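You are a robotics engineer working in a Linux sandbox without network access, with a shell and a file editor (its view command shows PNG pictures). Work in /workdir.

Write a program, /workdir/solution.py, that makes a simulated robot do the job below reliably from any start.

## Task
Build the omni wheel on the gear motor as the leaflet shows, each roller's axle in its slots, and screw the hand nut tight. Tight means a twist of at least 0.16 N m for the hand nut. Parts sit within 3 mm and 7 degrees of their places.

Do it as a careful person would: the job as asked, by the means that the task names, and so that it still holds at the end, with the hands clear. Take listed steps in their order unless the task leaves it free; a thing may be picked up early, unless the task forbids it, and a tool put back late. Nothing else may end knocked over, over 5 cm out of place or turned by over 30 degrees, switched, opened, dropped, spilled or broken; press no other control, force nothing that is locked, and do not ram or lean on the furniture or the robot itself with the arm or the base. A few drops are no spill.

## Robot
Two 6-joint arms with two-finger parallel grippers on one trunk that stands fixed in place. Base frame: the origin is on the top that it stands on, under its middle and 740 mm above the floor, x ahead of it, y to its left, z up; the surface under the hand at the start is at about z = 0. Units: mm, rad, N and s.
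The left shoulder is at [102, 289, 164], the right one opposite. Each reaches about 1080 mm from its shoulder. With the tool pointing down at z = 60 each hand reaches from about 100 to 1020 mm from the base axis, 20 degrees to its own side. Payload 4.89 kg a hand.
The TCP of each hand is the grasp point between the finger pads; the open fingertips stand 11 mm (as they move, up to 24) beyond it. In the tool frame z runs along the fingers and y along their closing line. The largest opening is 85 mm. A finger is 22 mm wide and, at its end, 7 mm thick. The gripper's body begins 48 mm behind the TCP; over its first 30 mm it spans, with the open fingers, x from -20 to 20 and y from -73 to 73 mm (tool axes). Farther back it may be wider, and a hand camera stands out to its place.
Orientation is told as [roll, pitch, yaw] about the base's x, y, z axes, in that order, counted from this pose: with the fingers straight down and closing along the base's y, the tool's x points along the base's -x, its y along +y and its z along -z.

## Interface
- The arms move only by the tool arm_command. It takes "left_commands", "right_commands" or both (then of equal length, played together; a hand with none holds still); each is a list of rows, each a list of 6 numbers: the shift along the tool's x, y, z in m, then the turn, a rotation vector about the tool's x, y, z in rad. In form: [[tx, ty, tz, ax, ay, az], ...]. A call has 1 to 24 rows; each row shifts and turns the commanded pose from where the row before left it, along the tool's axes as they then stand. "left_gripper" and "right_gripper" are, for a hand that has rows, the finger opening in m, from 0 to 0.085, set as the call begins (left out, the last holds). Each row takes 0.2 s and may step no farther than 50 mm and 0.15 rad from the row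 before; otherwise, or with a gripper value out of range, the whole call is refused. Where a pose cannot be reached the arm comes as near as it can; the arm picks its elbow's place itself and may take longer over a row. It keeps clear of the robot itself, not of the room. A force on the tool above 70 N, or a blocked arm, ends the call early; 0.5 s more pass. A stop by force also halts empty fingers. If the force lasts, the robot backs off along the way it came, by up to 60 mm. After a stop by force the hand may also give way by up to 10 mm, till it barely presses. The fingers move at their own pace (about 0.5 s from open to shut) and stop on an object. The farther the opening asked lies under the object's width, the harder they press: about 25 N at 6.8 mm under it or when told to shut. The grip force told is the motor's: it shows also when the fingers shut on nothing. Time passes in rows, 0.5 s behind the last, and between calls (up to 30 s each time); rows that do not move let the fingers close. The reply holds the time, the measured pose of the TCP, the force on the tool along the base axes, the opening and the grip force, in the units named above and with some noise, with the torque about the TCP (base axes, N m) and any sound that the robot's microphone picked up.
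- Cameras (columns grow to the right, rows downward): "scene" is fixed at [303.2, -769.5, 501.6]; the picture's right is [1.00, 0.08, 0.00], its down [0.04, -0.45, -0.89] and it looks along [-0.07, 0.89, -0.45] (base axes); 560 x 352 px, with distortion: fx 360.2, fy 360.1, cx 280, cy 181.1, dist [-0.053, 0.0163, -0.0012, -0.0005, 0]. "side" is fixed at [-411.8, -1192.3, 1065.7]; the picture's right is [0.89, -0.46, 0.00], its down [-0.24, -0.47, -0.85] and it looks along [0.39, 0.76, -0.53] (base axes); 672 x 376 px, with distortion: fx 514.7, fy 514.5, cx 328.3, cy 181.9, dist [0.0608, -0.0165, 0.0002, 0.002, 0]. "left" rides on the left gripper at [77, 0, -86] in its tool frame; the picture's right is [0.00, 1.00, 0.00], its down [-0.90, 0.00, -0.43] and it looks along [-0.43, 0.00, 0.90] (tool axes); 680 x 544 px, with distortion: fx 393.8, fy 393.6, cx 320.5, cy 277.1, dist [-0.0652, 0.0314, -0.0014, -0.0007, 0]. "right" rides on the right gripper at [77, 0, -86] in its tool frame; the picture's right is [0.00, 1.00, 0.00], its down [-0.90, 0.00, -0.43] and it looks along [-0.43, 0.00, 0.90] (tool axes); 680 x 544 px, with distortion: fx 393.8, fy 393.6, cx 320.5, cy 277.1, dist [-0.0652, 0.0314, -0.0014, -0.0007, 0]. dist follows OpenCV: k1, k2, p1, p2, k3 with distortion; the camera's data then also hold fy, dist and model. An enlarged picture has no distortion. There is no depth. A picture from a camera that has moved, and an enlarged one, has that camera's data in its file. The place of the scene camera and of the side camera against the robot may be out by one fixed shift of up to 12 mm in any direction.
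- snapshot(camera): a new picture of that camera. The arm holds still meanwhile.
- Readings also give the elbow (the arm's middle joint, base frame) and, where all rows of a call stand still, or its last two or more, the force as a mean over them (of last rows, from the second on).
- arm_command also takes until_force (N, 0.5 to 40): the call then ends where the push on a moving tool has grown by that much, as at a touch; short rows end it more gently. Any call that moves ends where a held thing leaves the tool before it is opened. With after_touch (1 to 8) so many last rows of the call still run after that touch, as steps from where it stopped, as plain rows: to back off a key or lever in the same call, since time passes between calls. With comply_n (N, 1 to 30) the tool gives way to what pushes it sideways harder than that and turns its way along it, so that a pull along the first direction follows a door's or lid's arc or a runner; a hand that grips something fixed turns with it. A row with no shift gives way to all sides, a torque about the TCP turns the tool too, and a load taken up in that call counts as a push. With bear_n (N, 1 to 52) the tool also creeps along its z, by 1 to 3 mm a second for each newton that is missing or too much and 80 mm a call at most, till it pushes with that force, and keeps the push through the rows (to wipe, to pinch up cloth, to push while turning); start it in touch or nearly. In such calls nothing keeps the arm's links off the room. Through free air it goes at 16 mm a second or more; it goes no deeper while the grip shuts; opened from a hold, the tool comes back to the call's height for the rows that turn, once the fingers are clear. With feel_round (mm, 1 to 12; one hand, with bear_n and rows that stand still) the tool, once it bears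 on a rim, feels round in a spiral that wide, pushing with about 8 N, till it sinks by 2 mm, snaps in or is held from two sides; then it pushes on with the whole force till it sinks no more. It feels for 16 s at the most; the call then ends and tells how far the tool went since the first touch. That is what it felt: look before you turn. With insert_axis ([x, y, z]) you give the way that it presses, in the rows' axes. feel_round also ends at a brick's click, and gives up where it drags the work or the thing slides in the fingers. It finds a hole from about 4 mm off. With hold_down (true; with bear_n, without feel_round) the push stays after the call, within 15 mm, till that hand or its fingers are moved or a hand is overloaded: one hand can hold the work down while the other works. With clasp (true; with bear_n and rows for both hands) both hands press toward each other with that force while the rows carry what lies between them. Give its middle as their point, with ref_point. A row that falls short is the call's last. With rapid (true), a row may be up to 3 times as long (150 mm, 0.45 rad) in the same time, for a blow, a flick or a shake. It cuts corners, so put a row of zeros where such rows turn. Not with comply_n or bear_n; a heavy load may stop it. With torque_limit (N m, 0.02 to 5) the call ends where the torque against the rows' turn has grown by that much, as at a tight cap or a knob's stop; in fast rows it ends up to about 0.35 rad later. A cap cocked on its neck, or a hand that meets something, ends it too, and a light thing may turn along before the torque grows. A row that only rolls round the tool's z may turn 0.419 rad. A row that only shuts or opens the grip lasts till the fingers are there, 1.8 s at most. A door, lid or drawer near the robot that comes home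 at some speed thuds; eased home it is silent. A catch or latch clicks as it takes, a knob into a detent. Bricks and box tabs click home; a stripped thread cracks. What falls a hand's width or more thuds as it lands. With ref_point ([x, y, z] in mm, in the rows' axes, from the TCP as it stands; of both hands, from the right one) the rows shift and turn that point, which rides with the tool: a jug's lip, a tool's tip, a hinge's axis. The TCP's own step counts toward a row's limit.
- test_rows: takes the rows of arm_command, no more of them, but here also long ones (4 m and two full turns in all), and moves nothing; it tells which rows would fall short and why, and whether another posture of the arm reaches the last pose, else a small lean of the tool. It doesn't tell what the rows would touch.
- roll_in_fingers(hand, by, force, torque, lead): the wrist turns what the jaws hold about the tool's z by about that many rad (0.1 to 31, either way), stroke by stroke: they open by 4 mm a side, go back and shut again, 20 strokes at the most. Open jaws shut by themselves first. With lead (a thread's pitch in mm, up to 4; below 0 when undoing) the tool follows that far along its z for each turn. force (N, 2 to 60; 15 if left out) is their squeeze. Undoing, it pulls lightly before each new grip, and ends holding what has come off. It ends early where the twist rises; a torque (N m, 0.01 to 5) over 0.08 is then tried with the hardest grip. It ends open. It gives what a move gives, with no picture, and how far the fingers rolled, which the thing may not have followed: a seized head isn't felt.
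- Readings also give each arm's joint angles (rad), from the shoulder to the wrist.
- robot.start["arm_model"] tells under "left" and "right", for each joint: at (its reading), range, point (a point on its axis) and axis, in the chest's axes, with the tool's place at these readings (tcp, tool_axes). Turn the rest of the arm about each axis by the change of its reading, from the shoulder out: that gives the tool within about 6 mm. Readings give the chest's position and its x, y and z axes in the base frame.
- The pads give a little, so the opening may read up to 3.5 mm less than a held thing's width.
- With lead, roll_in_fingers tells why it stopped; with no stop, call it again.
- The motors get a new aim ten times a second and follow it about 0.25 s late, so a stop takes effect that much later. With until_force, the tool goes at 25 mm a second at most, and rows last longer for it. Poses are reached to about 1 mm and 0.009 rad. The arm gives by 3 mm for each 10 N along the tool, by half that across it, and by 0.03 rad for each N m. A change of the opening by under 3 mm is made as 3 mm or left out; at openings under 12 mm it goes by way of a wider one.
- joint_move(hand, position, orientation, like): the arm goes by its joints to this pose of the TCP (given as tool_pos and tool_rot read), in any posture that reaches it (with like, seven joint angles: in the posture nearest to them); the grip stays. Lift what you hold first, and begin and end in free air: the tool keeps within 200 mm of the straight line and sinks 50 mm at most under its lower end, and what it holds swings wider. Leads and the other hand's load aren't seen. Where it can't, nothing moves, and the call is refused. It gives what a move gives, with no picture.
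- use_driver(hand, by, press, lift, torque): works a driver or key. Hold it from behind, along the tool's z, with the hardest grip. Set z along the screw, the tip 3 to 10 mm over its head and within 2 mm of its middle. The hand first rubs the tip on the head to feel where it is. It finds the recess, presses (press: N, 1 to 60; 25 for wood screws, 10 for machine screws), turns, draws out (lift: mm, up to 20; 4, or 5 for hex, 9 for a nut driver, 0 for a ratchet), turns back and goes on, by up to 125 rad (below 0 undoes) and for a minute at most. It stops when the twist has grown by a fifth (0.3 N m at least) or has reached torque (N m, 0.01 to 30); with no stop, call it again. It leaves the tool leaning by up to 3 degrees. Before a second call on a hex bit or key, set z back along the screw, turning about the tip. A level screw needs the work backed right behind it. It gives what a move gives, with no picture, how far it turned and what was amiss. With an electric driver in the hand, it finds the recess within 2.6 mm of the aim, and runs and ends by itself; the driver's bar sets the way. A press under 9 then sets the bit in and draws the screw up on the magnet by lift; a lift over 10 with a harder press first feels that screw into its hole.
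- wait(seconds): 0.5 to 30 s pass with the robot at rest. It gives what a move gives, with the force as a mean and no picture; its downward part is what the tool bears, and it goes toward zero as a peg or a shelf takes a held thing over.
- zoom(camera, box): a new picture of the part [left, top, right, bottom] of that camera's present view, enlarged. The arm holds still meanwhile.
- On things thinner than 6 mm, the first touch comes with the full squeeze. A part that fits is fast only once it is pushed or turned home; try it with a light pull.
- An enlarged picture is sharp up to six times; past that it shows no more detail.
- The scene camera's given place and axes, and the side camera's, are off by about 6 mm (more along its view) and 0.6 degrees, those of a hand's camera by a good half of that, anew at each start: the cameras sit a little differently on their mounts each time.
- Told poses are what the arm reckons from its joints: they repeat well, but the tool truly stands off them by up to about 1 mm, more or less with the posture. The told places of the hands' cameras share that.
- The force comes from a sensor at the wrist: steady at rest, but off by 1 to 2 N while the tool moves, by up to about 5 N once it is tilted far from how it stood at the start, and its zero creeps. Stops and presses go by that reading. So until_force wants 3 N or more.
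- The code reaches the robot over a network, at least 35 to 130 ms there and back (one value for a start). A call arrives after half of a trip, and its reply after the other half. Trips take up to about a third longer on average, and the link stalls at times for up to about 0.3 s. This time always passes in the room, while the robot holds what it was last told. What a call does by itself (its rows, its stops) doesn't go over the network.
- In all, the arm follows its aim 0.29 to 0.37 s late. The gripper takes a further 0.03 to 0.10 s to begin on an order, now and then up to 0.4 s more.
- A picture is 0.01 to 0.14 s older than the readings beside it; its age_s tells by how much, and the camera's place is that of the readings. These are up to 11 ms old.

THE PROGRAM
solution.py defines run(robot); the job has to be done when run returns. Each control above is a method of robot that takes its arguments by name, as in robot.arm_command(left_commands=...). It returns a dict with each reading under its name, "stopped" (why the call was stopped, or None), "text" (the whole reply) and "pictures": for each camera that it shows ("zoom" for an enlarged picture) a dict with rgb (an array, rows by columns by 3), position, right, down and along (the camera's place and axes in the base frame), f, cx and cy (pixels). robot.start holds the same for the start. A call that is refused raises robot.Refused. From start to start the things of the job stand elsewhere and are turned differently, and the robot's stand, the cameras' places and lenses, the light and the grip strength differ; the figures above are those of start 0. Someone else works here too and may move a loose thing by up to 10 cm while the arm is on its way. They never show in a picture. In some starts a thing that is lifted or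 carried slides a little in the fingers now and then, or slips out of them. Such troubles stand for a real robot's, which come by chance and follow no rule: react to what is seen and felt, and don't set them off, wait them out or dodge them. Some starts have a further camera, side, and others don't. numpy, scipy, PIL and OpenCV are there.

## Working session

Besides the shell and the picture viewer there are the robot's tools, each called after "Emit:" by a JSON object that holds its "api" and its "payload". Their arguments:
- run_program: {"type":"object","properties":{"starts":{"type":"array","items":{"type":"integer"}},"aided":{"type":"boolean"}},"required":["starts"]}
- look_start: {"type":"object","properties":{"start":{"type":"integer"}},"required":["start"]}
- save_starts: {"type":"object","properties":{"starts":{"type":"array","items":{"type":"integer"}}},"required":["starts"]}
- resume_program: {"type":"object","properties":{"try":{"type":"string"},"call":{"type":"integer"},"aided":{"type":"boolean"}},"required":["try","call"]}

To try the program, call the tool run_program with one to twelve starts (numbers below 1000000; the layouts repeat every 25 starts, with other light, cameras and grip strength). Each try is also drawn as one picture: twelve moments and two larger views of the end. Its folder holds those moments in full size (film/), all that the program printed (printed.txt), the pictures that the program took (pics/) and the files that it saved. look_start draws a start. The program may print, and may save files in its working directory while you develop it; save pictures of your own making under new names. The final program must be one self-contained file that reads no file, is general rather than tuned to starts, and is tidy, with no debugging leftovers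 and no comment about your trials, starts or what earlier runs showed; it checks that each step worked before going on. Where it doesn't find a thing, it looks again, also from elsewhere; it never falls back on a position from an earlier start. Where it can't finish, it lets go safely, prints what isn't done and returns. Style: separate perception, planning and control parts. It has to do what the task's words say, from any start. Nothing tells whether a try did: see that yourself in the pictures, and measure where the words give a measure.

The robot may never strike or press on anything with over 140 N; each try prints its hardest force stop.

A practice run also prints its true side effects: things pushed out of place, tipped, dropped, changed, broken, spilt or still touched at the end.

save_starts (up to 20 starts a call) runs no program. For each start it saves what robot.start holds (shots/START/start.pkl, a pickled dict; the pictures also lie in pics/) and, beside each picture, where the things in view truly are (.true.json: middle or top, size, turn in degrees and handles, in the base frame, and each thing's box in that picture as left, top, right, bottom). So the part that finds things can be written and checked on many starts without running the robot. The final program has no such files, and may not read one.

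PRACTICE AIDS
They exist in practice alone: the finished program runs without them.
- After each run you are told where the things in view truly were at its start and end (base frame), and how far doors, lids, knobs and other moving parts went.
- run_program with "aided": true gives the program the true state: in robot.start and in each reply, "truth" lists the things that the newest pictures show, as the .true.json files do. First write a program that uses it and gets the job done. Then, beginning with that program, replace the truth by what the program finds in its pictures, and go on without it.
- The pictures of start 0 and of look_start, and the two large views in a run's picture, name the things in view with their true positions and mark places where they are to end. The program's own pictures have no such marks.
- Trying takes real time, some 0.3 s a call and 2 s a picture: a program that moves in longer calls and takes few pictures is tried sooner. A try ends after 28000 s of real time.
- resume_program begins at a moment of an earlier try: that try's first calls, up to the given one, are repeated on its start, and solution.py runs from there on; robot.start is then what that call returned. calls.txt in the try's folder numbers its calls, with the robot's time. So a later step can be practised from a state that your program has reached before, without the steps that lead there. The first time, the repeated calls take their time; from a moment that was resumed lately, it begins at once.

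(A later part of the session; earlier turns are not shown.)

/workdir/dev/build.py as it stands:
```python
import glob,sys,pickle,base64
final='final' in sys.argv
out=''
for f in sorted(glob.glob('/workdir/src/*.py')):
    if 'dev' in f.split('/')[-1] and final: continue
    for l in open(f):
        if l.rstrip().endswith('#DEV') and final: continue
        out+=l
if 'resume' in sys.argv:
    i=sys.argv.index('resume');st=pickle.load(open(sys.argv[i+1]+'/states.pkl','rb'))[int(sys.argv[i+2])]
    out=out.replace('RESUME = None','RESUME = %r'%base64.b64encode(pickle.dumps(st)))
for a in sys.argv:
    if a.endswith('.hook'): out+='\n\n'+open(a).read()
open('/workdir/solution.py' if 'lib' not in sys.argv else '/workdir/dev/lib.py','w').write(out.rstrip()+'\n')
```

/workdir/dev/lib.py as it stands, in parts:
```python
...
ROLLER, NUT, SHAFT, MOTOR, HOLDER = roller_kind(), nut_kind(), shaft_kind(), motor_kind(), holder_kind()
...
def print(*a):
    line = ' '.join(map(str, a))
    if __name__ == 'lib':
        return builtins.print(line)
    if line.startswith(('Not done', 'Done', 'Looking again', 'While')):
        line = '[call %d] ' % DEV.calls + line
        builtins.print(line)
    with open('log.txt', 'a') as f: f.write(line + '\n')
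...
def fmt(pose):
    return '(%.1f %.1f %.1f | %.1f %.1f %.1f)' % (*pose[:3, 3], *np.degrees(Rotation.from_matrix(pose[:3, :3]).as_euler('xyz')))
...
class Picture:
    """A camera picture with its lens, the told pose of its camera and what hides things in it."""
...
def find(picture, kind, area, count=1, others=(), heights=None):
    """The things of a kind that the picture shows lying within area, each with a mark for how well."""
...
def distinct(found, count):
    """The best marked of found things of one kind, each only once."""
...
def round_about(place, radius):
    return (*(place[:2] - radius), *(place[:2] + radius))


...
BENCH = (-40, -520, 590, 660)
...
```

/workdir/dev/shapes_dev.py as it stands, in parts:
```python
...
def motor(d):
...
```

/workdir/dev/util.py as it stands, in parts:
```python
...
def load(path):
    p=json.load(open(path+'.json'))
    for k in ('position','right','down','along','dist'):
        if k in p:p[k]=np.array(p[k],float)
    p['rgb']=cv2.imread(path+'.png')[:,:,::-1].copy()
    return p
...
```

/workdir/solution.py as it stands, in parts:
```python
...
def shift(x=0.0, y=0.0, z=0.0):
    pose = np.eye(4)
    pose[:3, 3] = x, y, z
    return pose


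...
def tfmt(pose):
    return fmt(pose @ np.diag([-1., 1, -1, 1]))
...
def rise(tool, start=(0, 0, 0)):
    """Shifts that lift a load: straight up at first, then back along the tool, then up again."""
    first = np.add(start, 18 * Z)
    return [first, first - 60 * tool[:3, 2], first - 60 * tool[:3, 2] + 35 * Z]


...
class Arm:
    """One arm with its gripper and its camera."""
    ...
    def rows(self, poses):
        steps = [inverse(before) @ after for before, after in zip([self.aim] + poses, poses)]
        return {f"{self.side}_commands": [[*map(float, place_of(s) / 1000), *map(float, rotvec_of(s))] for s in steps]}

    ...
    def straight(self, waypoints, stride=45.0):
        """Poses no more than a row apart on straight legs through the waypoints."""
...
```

View /workdir/v/m.png

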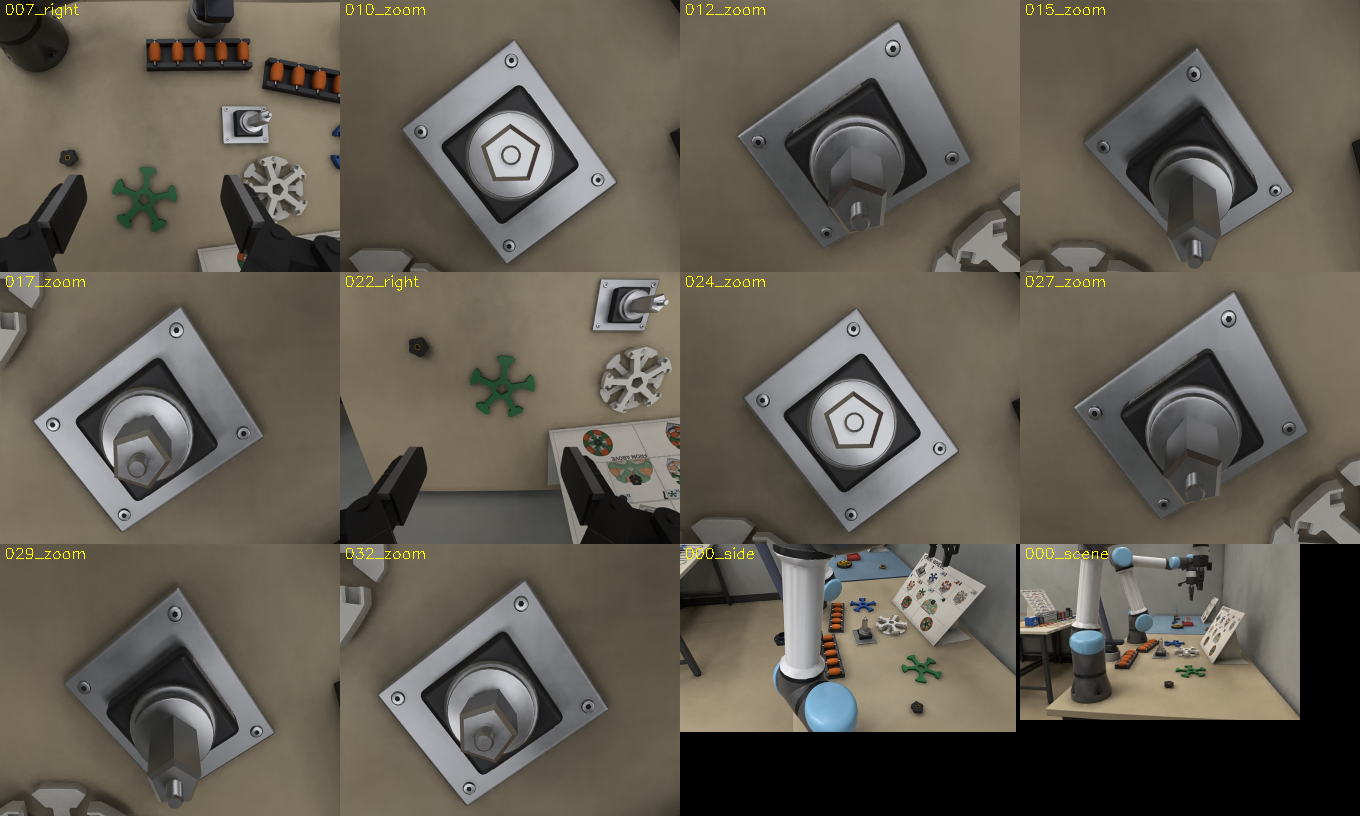

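```bash
cd /workdir; sed -n 345,380p runs/018_start9/log.txt | cut -c1-200; cat dev/util.py; cat dev/t_find.py | head -40; grep -h "^calibrated (" runs/01[68]_start*/log.txt | cut -c1-150
```

```text
== step 13 call 434 t 714.5
   grip 44.5 -> 44.4 0.1 [-0.3 -0.2  0.1]
grasp hand nut right (344.4 -329.9 30.1 | 0.0 0.0 -9.3) 0.5 2.0 716.5
   close look (344.2 -331.4 0.0 | 0.0 0.0 8.7) (342.6 -329.0 -0.3 | 0.0 0.0 8.5) 0.99
   grip 0 -> 36.9 32.6 [-0.3  0.3  0.8]
   setting (270.4 76.8 135.7 | 0.1 0.1 -162.1) 10.0
   held (0.1 1.7 -0.5 | 0.4 -0.3 0.2) 0.85 1
   note: 742.2 stopped in row 8 (right hand): TOUCH | at (269.8 78.7 138.6 | 0.4 0.2 -161.8) [-0.8  0.1  1.2] [0.05, -0.03, 0.0] 36.9
   down 3.5 (-0.2 0.1 3.5 | -0.2 0.1 0.1) [-0.8  0.1  1.2] [0.05, -0.03, 0.0]
   note: 744.9 stopped in row 5 (right hand): TOUCH | at (269.5 79.0 138.4 | 0.4 0.2 -161.8) [-0.6  0.1  1.2] [0.03, -0.04, -0.01] 36.9
   down 3.3 (-0.6 -0.1 3.3 | -0.2 0.1 0.1) [-0.6  0.1  1.2] [0.03, -0.04, -0.01]
   setting (269.7 78.5 135.1 | 0.5 0.4 -161.9) 10.0
   held (-0.0 -0.1 0.3 | 0.0 0.2 0.0) 0.86 1
   note: 752.9 stopped in row 9 (right hand): TOUCH | at (269.7 78.5 138.5 | 0.4 0.2 -161.8) [-0.6  0.8  0.9] [-0.04, 0.03, -0.01] 36.9
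   down 3.1 (-0.2 -0.1 3.1 | -0.0 0.1 0.0) [-0.6  0.8  0.9] [-0.04, 0.03, -0.01]
   note: 755.6 stopped in row 5 (right hand): TOUCH | at (269.0 78.9 136.6 | 0.4 0.2 -161.8) [-1.   1.2  0. ] [0.0, 0.04, -0.02] 36.9
   down 1.2 (-0.8 -0.6 1.2 | -0.0 0.1 0.0) [-1.   1.2  0. ] [0.0, 0.04, -0.02]
   turned (269.7 80.4 136.0 | 0.0 0.1 96.5) [-5.3  1.1  5.6] [0.18, -0.22, 0.02]
   turned (270.7 79.2 135.6 | 0.3 -0.1 -5.2) [-1.1 -0.1  4.2] [-0.1, -0.01, 0.03]
   turned (269.3 78.6 135.0 | 0.9 0.2 -107.0) [-1.7  0.7  3.9] [-0.08, 0.08, 0.02]
   pulled 0.09999999999999432 [ 0.2  1.4 -8.6]
   note: 839.8 fingers rolled: 15.533 / strokes: 6 | at (271.1 79.1 132.9 | 0.1 -0.7 -97.2) [-0.1  0.4  0.3] [-0.06, 0.0, -0.02] 55.2
   note: 905.2 fingers rolled: 15.708 / strokes: 6 | at (269.8 79.8 129.7 | 0.5 0.4 -96.7) [-0.5 -0.2  0.1] [0.02, -0.06, -0.02] 55.2
   note: 930.1 fingers rolled: 1.484 / strokes: 3 / stopped: the twist at the wrist rose to the torque asked for | at (270.0 79.4 129.6 | 0.2 -0.3 -18.6) [-0.5  0.8  0. ] [-0.12, -0.07, -0.02] 55.5
nut ['(270.2 78.3 99.0 | 0.0 0.0 51.5)'] (270.5 78.6 98.0 | 0.0 0.0 0.0)
[call 474] Done: the wheel is built and its hand nut is tight.
import json, numpy as np, cv2
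def load(path):
    p=json.load(open(path+'.json'))
    for k in ('position','right','down','along','dist'):
        if k in p:p[k]=np.array(p[k],float)
    p['rgb']=cv2.imread(path+'.png')[:,:,::-1].copy()
    return p
def proj(p,P):
    d=np.asarray(P,float)-p['position']
    z=d@p['along'];x=d@p['right']/z;y=d@p['down']/z
    if 'dist' in p:
        k1,k2,p1,p2,k3=p['dist'];r2=x*x+y*y;g=1+k1*r2+k2*r2*r2+k3*r2**3
        x,y=x*g+2*p1*x*y+p2*(r2+2*x*x),y*g+p1*(r2+2*y*y)+2*p2*x*y
    return np.stack([x*p['f']+p['cx'],y*p.get('fy',p['f'])+p['cy']],-1)
def rect(p,c,z,half,res,yaw=0,grid=10):
    n=int(2*half*res);t=(np.arange(n)+.5)/res-half
    X,Y=np.meshgrid(t,-t)
    cs,sn=np.cos(yaw),np.sin(yaw)
    P=np.stack([c[0]+cs*X-sn*Y,c[1]+sn*X+cs*Y,np.full_like(X,z)],-1)
    uv=proj(p,P).astype(np.float32)
    im=cv2.remap(p['rgb'],uv[...,0],uv[...,1],cv2.INTER_CUBIC)[:,:,::-1].copy()
    if grid:
        ov=im.copy()
        for g in np.arange(-(half//grid)*grid,half,grid):
            k=int(round((g+half)*res-.5));cv2.line(ov,(k,0),(k,n),(0,255,255),1);cv2.line(ov,(0,n-1-k),(n,n-1-k),(0,255,255),1)
            cv2.putText(im,str(int(g)),(k+2,12),0,.4,(0,0,255));cv2.putText(im,str(int(g)),(2,n-3-k),0,.4,(0,0,255))
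        im=cv2.addWeighted(im,.75,ov,.25,0)
    return im
import sys,glob,json,time;sys.path.insert(0,'/workdir/dev')
from lib import *
from util import load
def truth(n):
    T={}
    for f in glob.glob(f'/workdir/shots/{n}/pics/*.true.json'):
        for t in json.load(open(f))['things']: T[(t['name'],tuple(t['centre']))]=t
    return list(T.values())
MOUNT=np.eye(4);MOUNT[:3,:3]=np.column_stack([[0,1,0],[-.9024,0,-.431],[-.431,0,.9024]]);MOUNT[:3,3]=77,0,-86
if __name__=='__main__':
  for n in map(int,sys.argv[1:]):
    T=truth(n);print('start',n)
    for f in sorted(glob.glob(f'/workdir/runs/006_start{n}/pics/0*[1-9]_*.json')):
        p=Picture(load(f[:-5]));p.screens=[(hand_shape(85),p.pose@inverse(MOUNT))];t0=time.time();line=''
        for k in (MOTOR,BLUE,WHITE,GREEN,NUT,ROLLER):
            DEV.scores.clear()
            poses=likely_poses(p,k,(-20,-480,600,660),k.rest,12 if k is ROLLER else 3)
            line+=' | '+k.name[:2]+': '
            for pose,sc in zip(poses,DEV.scores):
                th,sup=fit([p],Thing(k,pose),(4,4,5,0,0,.1),reaches=(4,2,1.5))
                c=[t['centre'] for t in T if t['name'].replace('spoke ','')==k.name] or [[270,80,0]]
                e=min(np.hypot(*(th.place-q)[:2]) for q in np.array(c))
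                if sup>.45 and colour_share(p,th)>.7 or e<10: line+='%s%.2f/%.2f/%.2f '%('' if e<10 else 'X(%d,%d)'%tuple(th.place[:2]),sc,sup,colour_share(p,th))
                
        print(' ',f[-14:],'%.1fs'%(time.time()-t0),line)
calibrated (-2.1 0.4 -2.1 | -0.3 -0.0 0.4) ['(269.4 80.3 -0.0 | 0.0 0.0 -0.2)', '(269.6 80.3 0.3 | 0.0 0.0 18.2)'] 0.9159604123874087
calibrated (3.0 -2.5 -2.3 | 0.1 -0.0 0.2) ['(269.2 79.5 0.6 | 0.0 0.0 0.0)', '(269.6 79.5 0.5 | 0.0 0.0 18.8)'] 0.8417912122034481
calibrated (-3.4 1.0 2.1 | -0.2 -0.1 0.3) ['(270.0 78.8 -0.1 | 0.0 0.0 0.1)', '(270.0 79.0 0.1 | 0.0 0.0 18.0)'] 0.8770585607961809
calibrated (-0.7 3.4 2.5 | -0.1 -0.1 0.1) ['(269.8 79.4 -0.7 | 0.0 0.0 -0.0)', '(269.9 79.3 -0.5 | 0.0 0.0 17.9)'] 0.888818059195651
calibrated (4.9 1.3 4.2 | -0.1 -0.3 0.1) ['(269.2 80.3 0.0 | 0.0 0.0 0.1)', '(269.4 80.3 0.2 | 0.0 0.0 18.0)'] 0.9264938400872855
calibrated (-0.9 1.6 1.7 | 0.1 -0.1 0.3) ['(269.5 -20.0 0.4 | 0.0 0.0 0.1)', '(269.6 -20.2 0.5 | 0.0 0.0 18.2)'] 0.9256974082876277
calibrated (0.6 1.5 6.2 | -0.1 -0.0 0.1) ['(269.4 79.2 0.1 | 0.0 0.0 -0.5)', '(269.6 79.3 0.2 | 0.0 0.0 17.7)'] 0.9107111578006286
calibrated (1.8 -2.7 3.0 | -0.1 0.1 0.1) ['(268.9 30.2 -0.3 | 0.0 0.0 0.3)', '(269.6 30.2 -0.5 | 0.0 0.0 18.5)'] 0.856012415827472
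calibrated (0.4 -0.5 3.9 | 0.2 0.0 -0.1) ['(270.3 131.1 -0.1 | 0.0 0.0 -0.1)', '(270.4 130.9 0.0 | 0.0 0.0 18.1)'] 0.9123266107592365
calibrated (-1.0 -2.0 1.0 | 0.0 0.3 -0.2) ['(269.8 79.4 -1.0 | 0.0 0.0 0.2)', '(270.0 79.4 -0.8 | 0.0 0.0 17.7)'] 0.9301004301907734
calibrated (-0.6 -4.1 1.8 | 0.1 0.4 0.2) ['(270.2 79.7 0.2 | 0.0 0.0 -0.1)', '(270.2 79.8 0.2 | 0.0 0.0 17.8)'] 0.8201069790263331
calibrated (-1.0 -1.4 -2.9 | -0.0 0.2 0.0) ['(269.4 79.4 -0.1 | 0.0 0.0 -0.1)', '(269.6 79.4 0.1 | 0.0 0.0 17.8)'] 0.882619788726053
calibrated (2.5 -1.0 -0.5 | -0.0 -0.0 0.0) ['(270.4 79.8 0.0 | 0.0 0.0 -0.2)', '(270.4 79.9 0.3 | 0.0 0.0 18.2)'] 0.9031140965095454
calibrated (2.4 1.5 -0.7 | 0.1 -0.3 0.2) ['(270.1 80.4 -0.6 | 0.0 0.0 -0.4)', '(270.3 80.2 -0.4 | 0.0 0.0 18.0)'] 0.9240177134801721
calibrated (0.2 2.2 0.7 | 0.2 0.0 0.1) ['(270.7 73.0 0.1 | 0.0 0.0 -0.0)', '(271.1 73.3 0.0 | 0.0 0.0 18.2)'] 0.38028037779394896
calibrated (3.0 -2.4 -1.0 | -0.2 0.4 0.2) ['(270.6 78.4 -0.6 | 0.0 0.0 0.0)', '(270.5 78.6 -0.3 | 0.0 0.0 18.3)'] 0.8571032196501478
```

```bash
cd /workdir; python3 dev/build.py lib >/dev/null; cat > dev/t_cal.py <<'E'
import sys,glob,time;sys.path.insert(0,'/workdir/dev')
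from lib import *
from util import load
MOUNT=np.eye(4);MOUNT[:3,:3]=np.column_stack([[0,1,0],[-.9024,0,-.431],[-.431,0,.9024]]);MOUNT[:3,3]=77,0,-86
def pic(f):
    p=Picture(load(f[:-5]));return p
for d in sys.argv[1:]:
    fs=sorted(f for f in glob.glob(d+'/pics/*.json') if not f.split('/')[-1].startswith('000'))
    first=[k for k,f in enumerate(fs) if 'zoom' in f][0]
    p=pic(fs[first-1]);motor=distinct(find(p,MOTOR,BENCH),1)[0]
    pictures=[pic(f) for f in fs[first:first+4]]
    print(d,fmt(motor.pose))
    t0=time.time()
    for q in pictures:
        ms=find(q,MOTOR,round_about(motor.place,30))
        print('    ',[(fmt(m.pose),round(s,2)) for m,s in ms])
    print(time.time()-t0)
E
python3 dev/t_cal.py runs/018_start9 runs/018_start3 runs/016_start4 runs/018_start11
```

```text
runs/018_start9 (268.8 69.6 -3.8 | 0.0 0.0 0.2)
     [('(275.5 76.4 -1.7 | 0.0 0.0 0.3)', 1.78)]
     [('(269.5 73.3 -0.4 | 0.0 0.0 0.1)', 1.26)]
     [('(275.7 76.6 -1.4 | 0.0 0.0 0.1)', 1.24)]
     [('(272.1 83.2 0.2 | 0.0 0.0 0.1)', 1.75)]
0.4911980628967285
runs/018_start3 (275.5 76.4 -1.2 | 0.0 0.0 0.3)
     [('(273.9 82.4 1.9 | 0.0 0.0 0.1)', 1.76)]
     [('(272.2 77.0 3.9 | 0.0 0.0 0.0)', 1.23)]
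     [('(272.9 81.3 3.7 | 0.0 0.0 0.0)', 1.44)]
     [('(267.5 83.0 3.7 | 0.0 0.0 0.1)', 1.68)]
0.46866559982299805
runs/016_start4 (271.5 75.3 -1.4 | 0.0 0.0 0.4)
     [('(273.5 80.4 -1.6 | 0.0 0.0 0.3)', 1.78)]
     [('(270.1 74.8 -0.1 | 0.0 0.0 0.2)', 1.33)]
     [('(274.7 80.6 -0.5 | 0.0 0.0 0.3)', 1.56)]
     [('(268.3 83.9 -0.1 | 0.0 0.0 0.2)', 1.69)]
0.4991486072540283
runs/018_start11 (267.1 76.3 4.9 | 0.0 0.0 0.1)
     [('(270.7 76.3 3.9 | 0.0 0.0 0.2)', 1.8)]
     [('(264.3 79.1 3.0 | 0.0 0.0 0.3)', 1.2)]
     [('(269.9 75.0 2.0 | 0.0 0.0 0.3)', 1.44)]
     [('(273.8 81.5 3.4 | 0.0 0.0 0.3)', 1.75)]
0.33403468132019043
```

```bash
cd /workdir; cat dev/exp.py; cp solution.py /tmp/solution_keep.py; cat > dev/x_stuck.py <<'E'
def run(robot):
    arm = Arm(robot, "right")
    print("at", tfmt(arm.pose), arm.width)
    def test(name, poses):
        t = robot.test_rows(**arm.rows(poses))["text"]
        builtins.print(name, len(poses), '|', ' / '.join(l for l in t.split('\n') if l.strip() and not l.startswith(('left_', 'right_', 'chest', 'time_s')))[:330])
    way = [shift(*s) @ arm.aim for s in rise(arm.aim)]
    test("coarse", way)
    test("fine", arm.straight(way, 12))
    test("one long", [shift(z=140) @ arm.aim])
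    for a in range(8):
        d = np.array([0.45*np.cos(a*np.pi/4), 0.45*np.sin(a*np.pi/4), 1])
        test("slant %d" % a, arm.straight([shift(z=10) @ arm.aim, shift(*d*120) @ shift(z=10) @ arm.aim], 12))
E
python3 dev/exp.py dev/x_stuck.py
```

```text
import sys,subprocess
subprocess.run(['python3','/workdir/dev/build.py','lib'])
s=open('/workdir/dev/lib.py').read()
s=s[:s.index('def run(robot)')]
open('/workdir/solution.py','w').write(s+open(sys.argv[1]).read())
```

Emit:
{"api": "resume_program", "payload": {"try": "runs/018_start18", "call": 228}}

```text
start 18: the program crashed; ended at 375 s after 0 calls; force stops 0; side effects: omni roller low2 is still touched; picture: runs/019_start18/film.png
truly, at the start (base frame, mm): blue spoke plate middle [445.0, 463.0, 7.0], turned 3.0 degrees; roller middle [208.0, 498.0, 20.0], turned -98.0 degrees; roller middle [201.0, 446.0, 20.0], turned -98.0 degrees; roller middle [194.0, 395.0, 20.0], turned -98.0 degrees; roller middle [187.0, 343.0, 20.0], turned -98.0 degrees; roller middle [180.0, 292.0, 20.0], turned -98.0 degrees; white spoke plate middle [398.0, 252.0, 15.0], turned -58.0 degrees; roller middle [120.0, 115.0, 20.0], turned -74.0 degrees; roller middle [135.0, 65.0, 20.0], turned -74.0 degrees; roller middle [150.0, 15.0, 20.0], turned -74.0 degrees; roller middle [164.0, -34.0, 20.0], turned -74.0 degrees; roller middle [180.0, -86.0, 20.0], turned -74.0 degrees; green spoke plate middle [403.0, -16.0, 5.0], turned -57.0 degrees; hand nut middle [36.0, -120.0, 10.0], turned 30.0 degrees; leaflet middle [628.0, 107.0, 133.0], turned -91.0 degrees; drive wheel middle [335.0, 1040.0, 18.0], turned -90.0 degrees
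truly, at the end (base frame, mm): blue spoke plate middle [267.0, 131.0, 53.0], turned -18.0 degrees; roller middle [208.0, 499.0, 20.0], turned -98.0 degrees; roller middle [201.0, 447.0, 20.0], turned -98.0 degrees; roller middle [194.0, 396.0, 20.0], turned -98.0 degrees; roller middle [271.0, 190.0, 85.0], turned 90.0 degrees; roller middle [305.0, 179.0, 56.0], turned -127.0 degrees; white spoke plate middle [270.0, 130.0, 75.0], turned -90.0 degrees; roller middle [236.0, 179.0, 56.0], turned 126.0 degrees; roller middle [327.0, 111.0, 56.0], turned -18.0 degrees; roller middle [270.0, 70.0, 56.0], turned 90.0 degrees; roller middle [214.0, 111.0, 56.0], turned 18.0 degrees; roller middle [235.0, 81.0, 85.0], turned 54.0 degrees; green spoke plate middle [403.0, -16.0, 5.0], turned -57.0 degrees; hand nut middle [36.0, -120.0, 10.0], turned 30.0 degrees; roller holder middle [194.0, 396.0, 11.0], turned -98.0 degrees; roller holder middle [149.0, 16.0, 11.0], turned -74.0 degrees
Traceback (most recent call last):
  File "solution.py", line 1689, in run
    arm = Arm(robot, "right")
  File "solution.py", line 1071, in __init__
    self.lens = Picture(robot.start["pictures"][side])
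                        ~~~~~~~~~~~~~~~~~~~~~~~^^^^^^
KeyError: 'right'
```

```bash
cd /workdir; sed -i 's/^    arm = Arm(robot, "right")/    robot.start["pictures"]["right"] = robot.snapshot(camera="right")["pictures"]["right"]\n    arm = Arm(robot, "right")/' dev/x_stuck.py; python3 dev/exp.py dev/x_stuck.py; tail -16 solution.py
```

```text
def run(robot):
    robot.start["pictures"]["right"] = robot.snapshot(camera="right")["pictures"]["right"]
    arm = Arm(robot, "right")
    print("at", tfmt(arm.pose), arm.width)
    def test(name, poses):
        t = robot.test_rows(**arm.rows(poses))["text"]
        builtins.print(name, len(poses), '|', ' / '.join(l for l in t.split('\n') if l.strip() and not l.startswith(('left_', 'right_', 'chest', 'time_s')))[:330])
    way = [shift(*s) @ arm.aim for s in rise(arm.aim)]
    test("coarse", way)
    test("fine", arm.straight(way, 12))
    test("one long", [shift(z=140) @ arm.aim])
    for a in range(8):
        d = np.array([0.45*np.cos(a*np.pi/4), 0.45*np.sin(a*np.pi/4), 1])
        test("slant %d" % a, arm.straight([shift(z=10) @ arm.aim, shift(*d*120) @ shift(z=10) @ arm.aim], 12))
```

Emit:
{"api": "resume_program", "payload": {"try": "runs/018_start18", "call": 228}}

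```text
start 18: the program ran to its end; ended at 376 s after 12 calls; force stops 0; side effects: omni roller low2 is still touched; picture: runs/020_start18/film.png
truly, at the start (base frame, mm): blue spoke plate middle [445.0, 463.0, 7.0], turned 3.0 degrees; roller middle [208.0, 498.0, 20.0], turned -98.0 degrees; roller middle [201.0, 446.0, 20.0], turned -98.0 degrees; roller middle [194.0, 395.0, 20.0], turned -98.0 degrees; roller middle [187.0, 343.0, 20.0], turned -98.0 degrees; roller middle [180.0, 292.0, 20.0], turned -98.0 degrees; white spoke plate middle [398.0, 252.0, 15.0], turned -58.0 degrees; roller middle [120.0, 115.0, 20.0], turned -74.0 degrees; roller middle [135.0, 65.0, 20.0], turned -74.0 degrees; roller middle [150.0, 15.0, 20.0], turned -74.0 degrees; roller middle [164.0, -34.0, 20.0], turned -74.0 degrees; roller middle [180.0, -86.0, 20.0], turned -74.0 degrees; green spoke plate middle [403.0, -16.0, 5.0], turned -57.0 degrees; hand nut middle [36.0, -120.0, 10.0], turned 30.0 degrees; leaflet middle [628.0, 107.0, 133.0], turned -91.0 degrees; drive wheel middle [335.0, 1040.0, 18.0], turned -90.0 degrees
truly, at the end (base frame, mm): blue spoke plate middle [267.0, 131.0, 53.0], turned -18.0 degrees; roller middle [208.0, 499.0, 20.0], turned -98.0 degrees; roller middle [201.0, 447.0, 20.0], turned -98.0 degrees; roller middle [194.0, 396.0, 20.0], turned -98.0 degrees; roller middle [271.0, 190.0, 85.0], turned 90.0 degrees; roller middle [305.0, 179.0, 56.0], turned -127.0 degrees; white spoke plate middle [270.0, 130.0, 75.0], turned -90.0 degrees; roller middle [236.0, 179.0, 56.0], turned 126.0 degrees; roller middle [327.0, 111.0, 56.0], turned -18.0 degrees; roller middle [270.0, 70.0, 56.0], turned 90.0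 degrees; roller middle [214.0, 111.0, 56.0], turned 18.0 degrees; roller middle [235.0, 81.0, 85.0], turned 54.0 degrees; green spoke plate middle [403.0, -16.0, 5.0], turned -57.0 degrees; hand nut middle [36.0, -120.0, 10.0], turned 30.0 degrees; roller holder middle [194.0, 396.0, 11.0], turned -98.0 degrees; roller holder middle [149.0, 16.0, 11.0], turned -74.0 degrees
coarse 3 | right hand would fall short: row 2, 3 (row 2: the arm would meet the other arm; short by 60.0 mm and 0.0 rad; another posture of the arm reaches the last pose)
fine 10 | every row is in reach
one long 1 | right hand would fall short: row 1 (row 1: the arm would meet the other arm; short by 125.0 mm and 0.0 rad; another posture of the arm reaches the last pose)
slant 0 12 | every row is in reach
slant 1 12 | every row is in reach
slant 2 12 | right hand would fall short: row 2, 3, 4, 5, 6, 7, 8, 9, 10, 11, 12 (row 2: the arm would meet the other arm; short by 12.0 mm and 0.0 rad; another posture of the arm reaches the last pose)
slant 3 12 | right hand would fall short: row 2, 3, 4, 5, 6, 7, 8, 9, 10, 11, 12 (row 2: the arm would meet the other arm; short by 12.0 mm and 0.0 rad; no clear posture reaches the last pose from here)
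slant 4 12 | right hand would fall short: row 2, 3, 4, 5, 6, 7, 8, 9, 10, 11, 12 (row 2: the arm would meet the other arm; short by 12.0 mm and 0.0 rad; no clear posture reaches the last pose from here)
slant 5 12 | right hand would fall short: row 2, 3, 4, 5, 6, 7, 8, 9, 10, 11, 12 (row 2: the arm would meet the other arm; short by 12.0 mm and 0.0 rad; another posture of the arm reaches the last pose)
slant 6 12 | every row is in reach
slant 7 12 | every row is in reach
```

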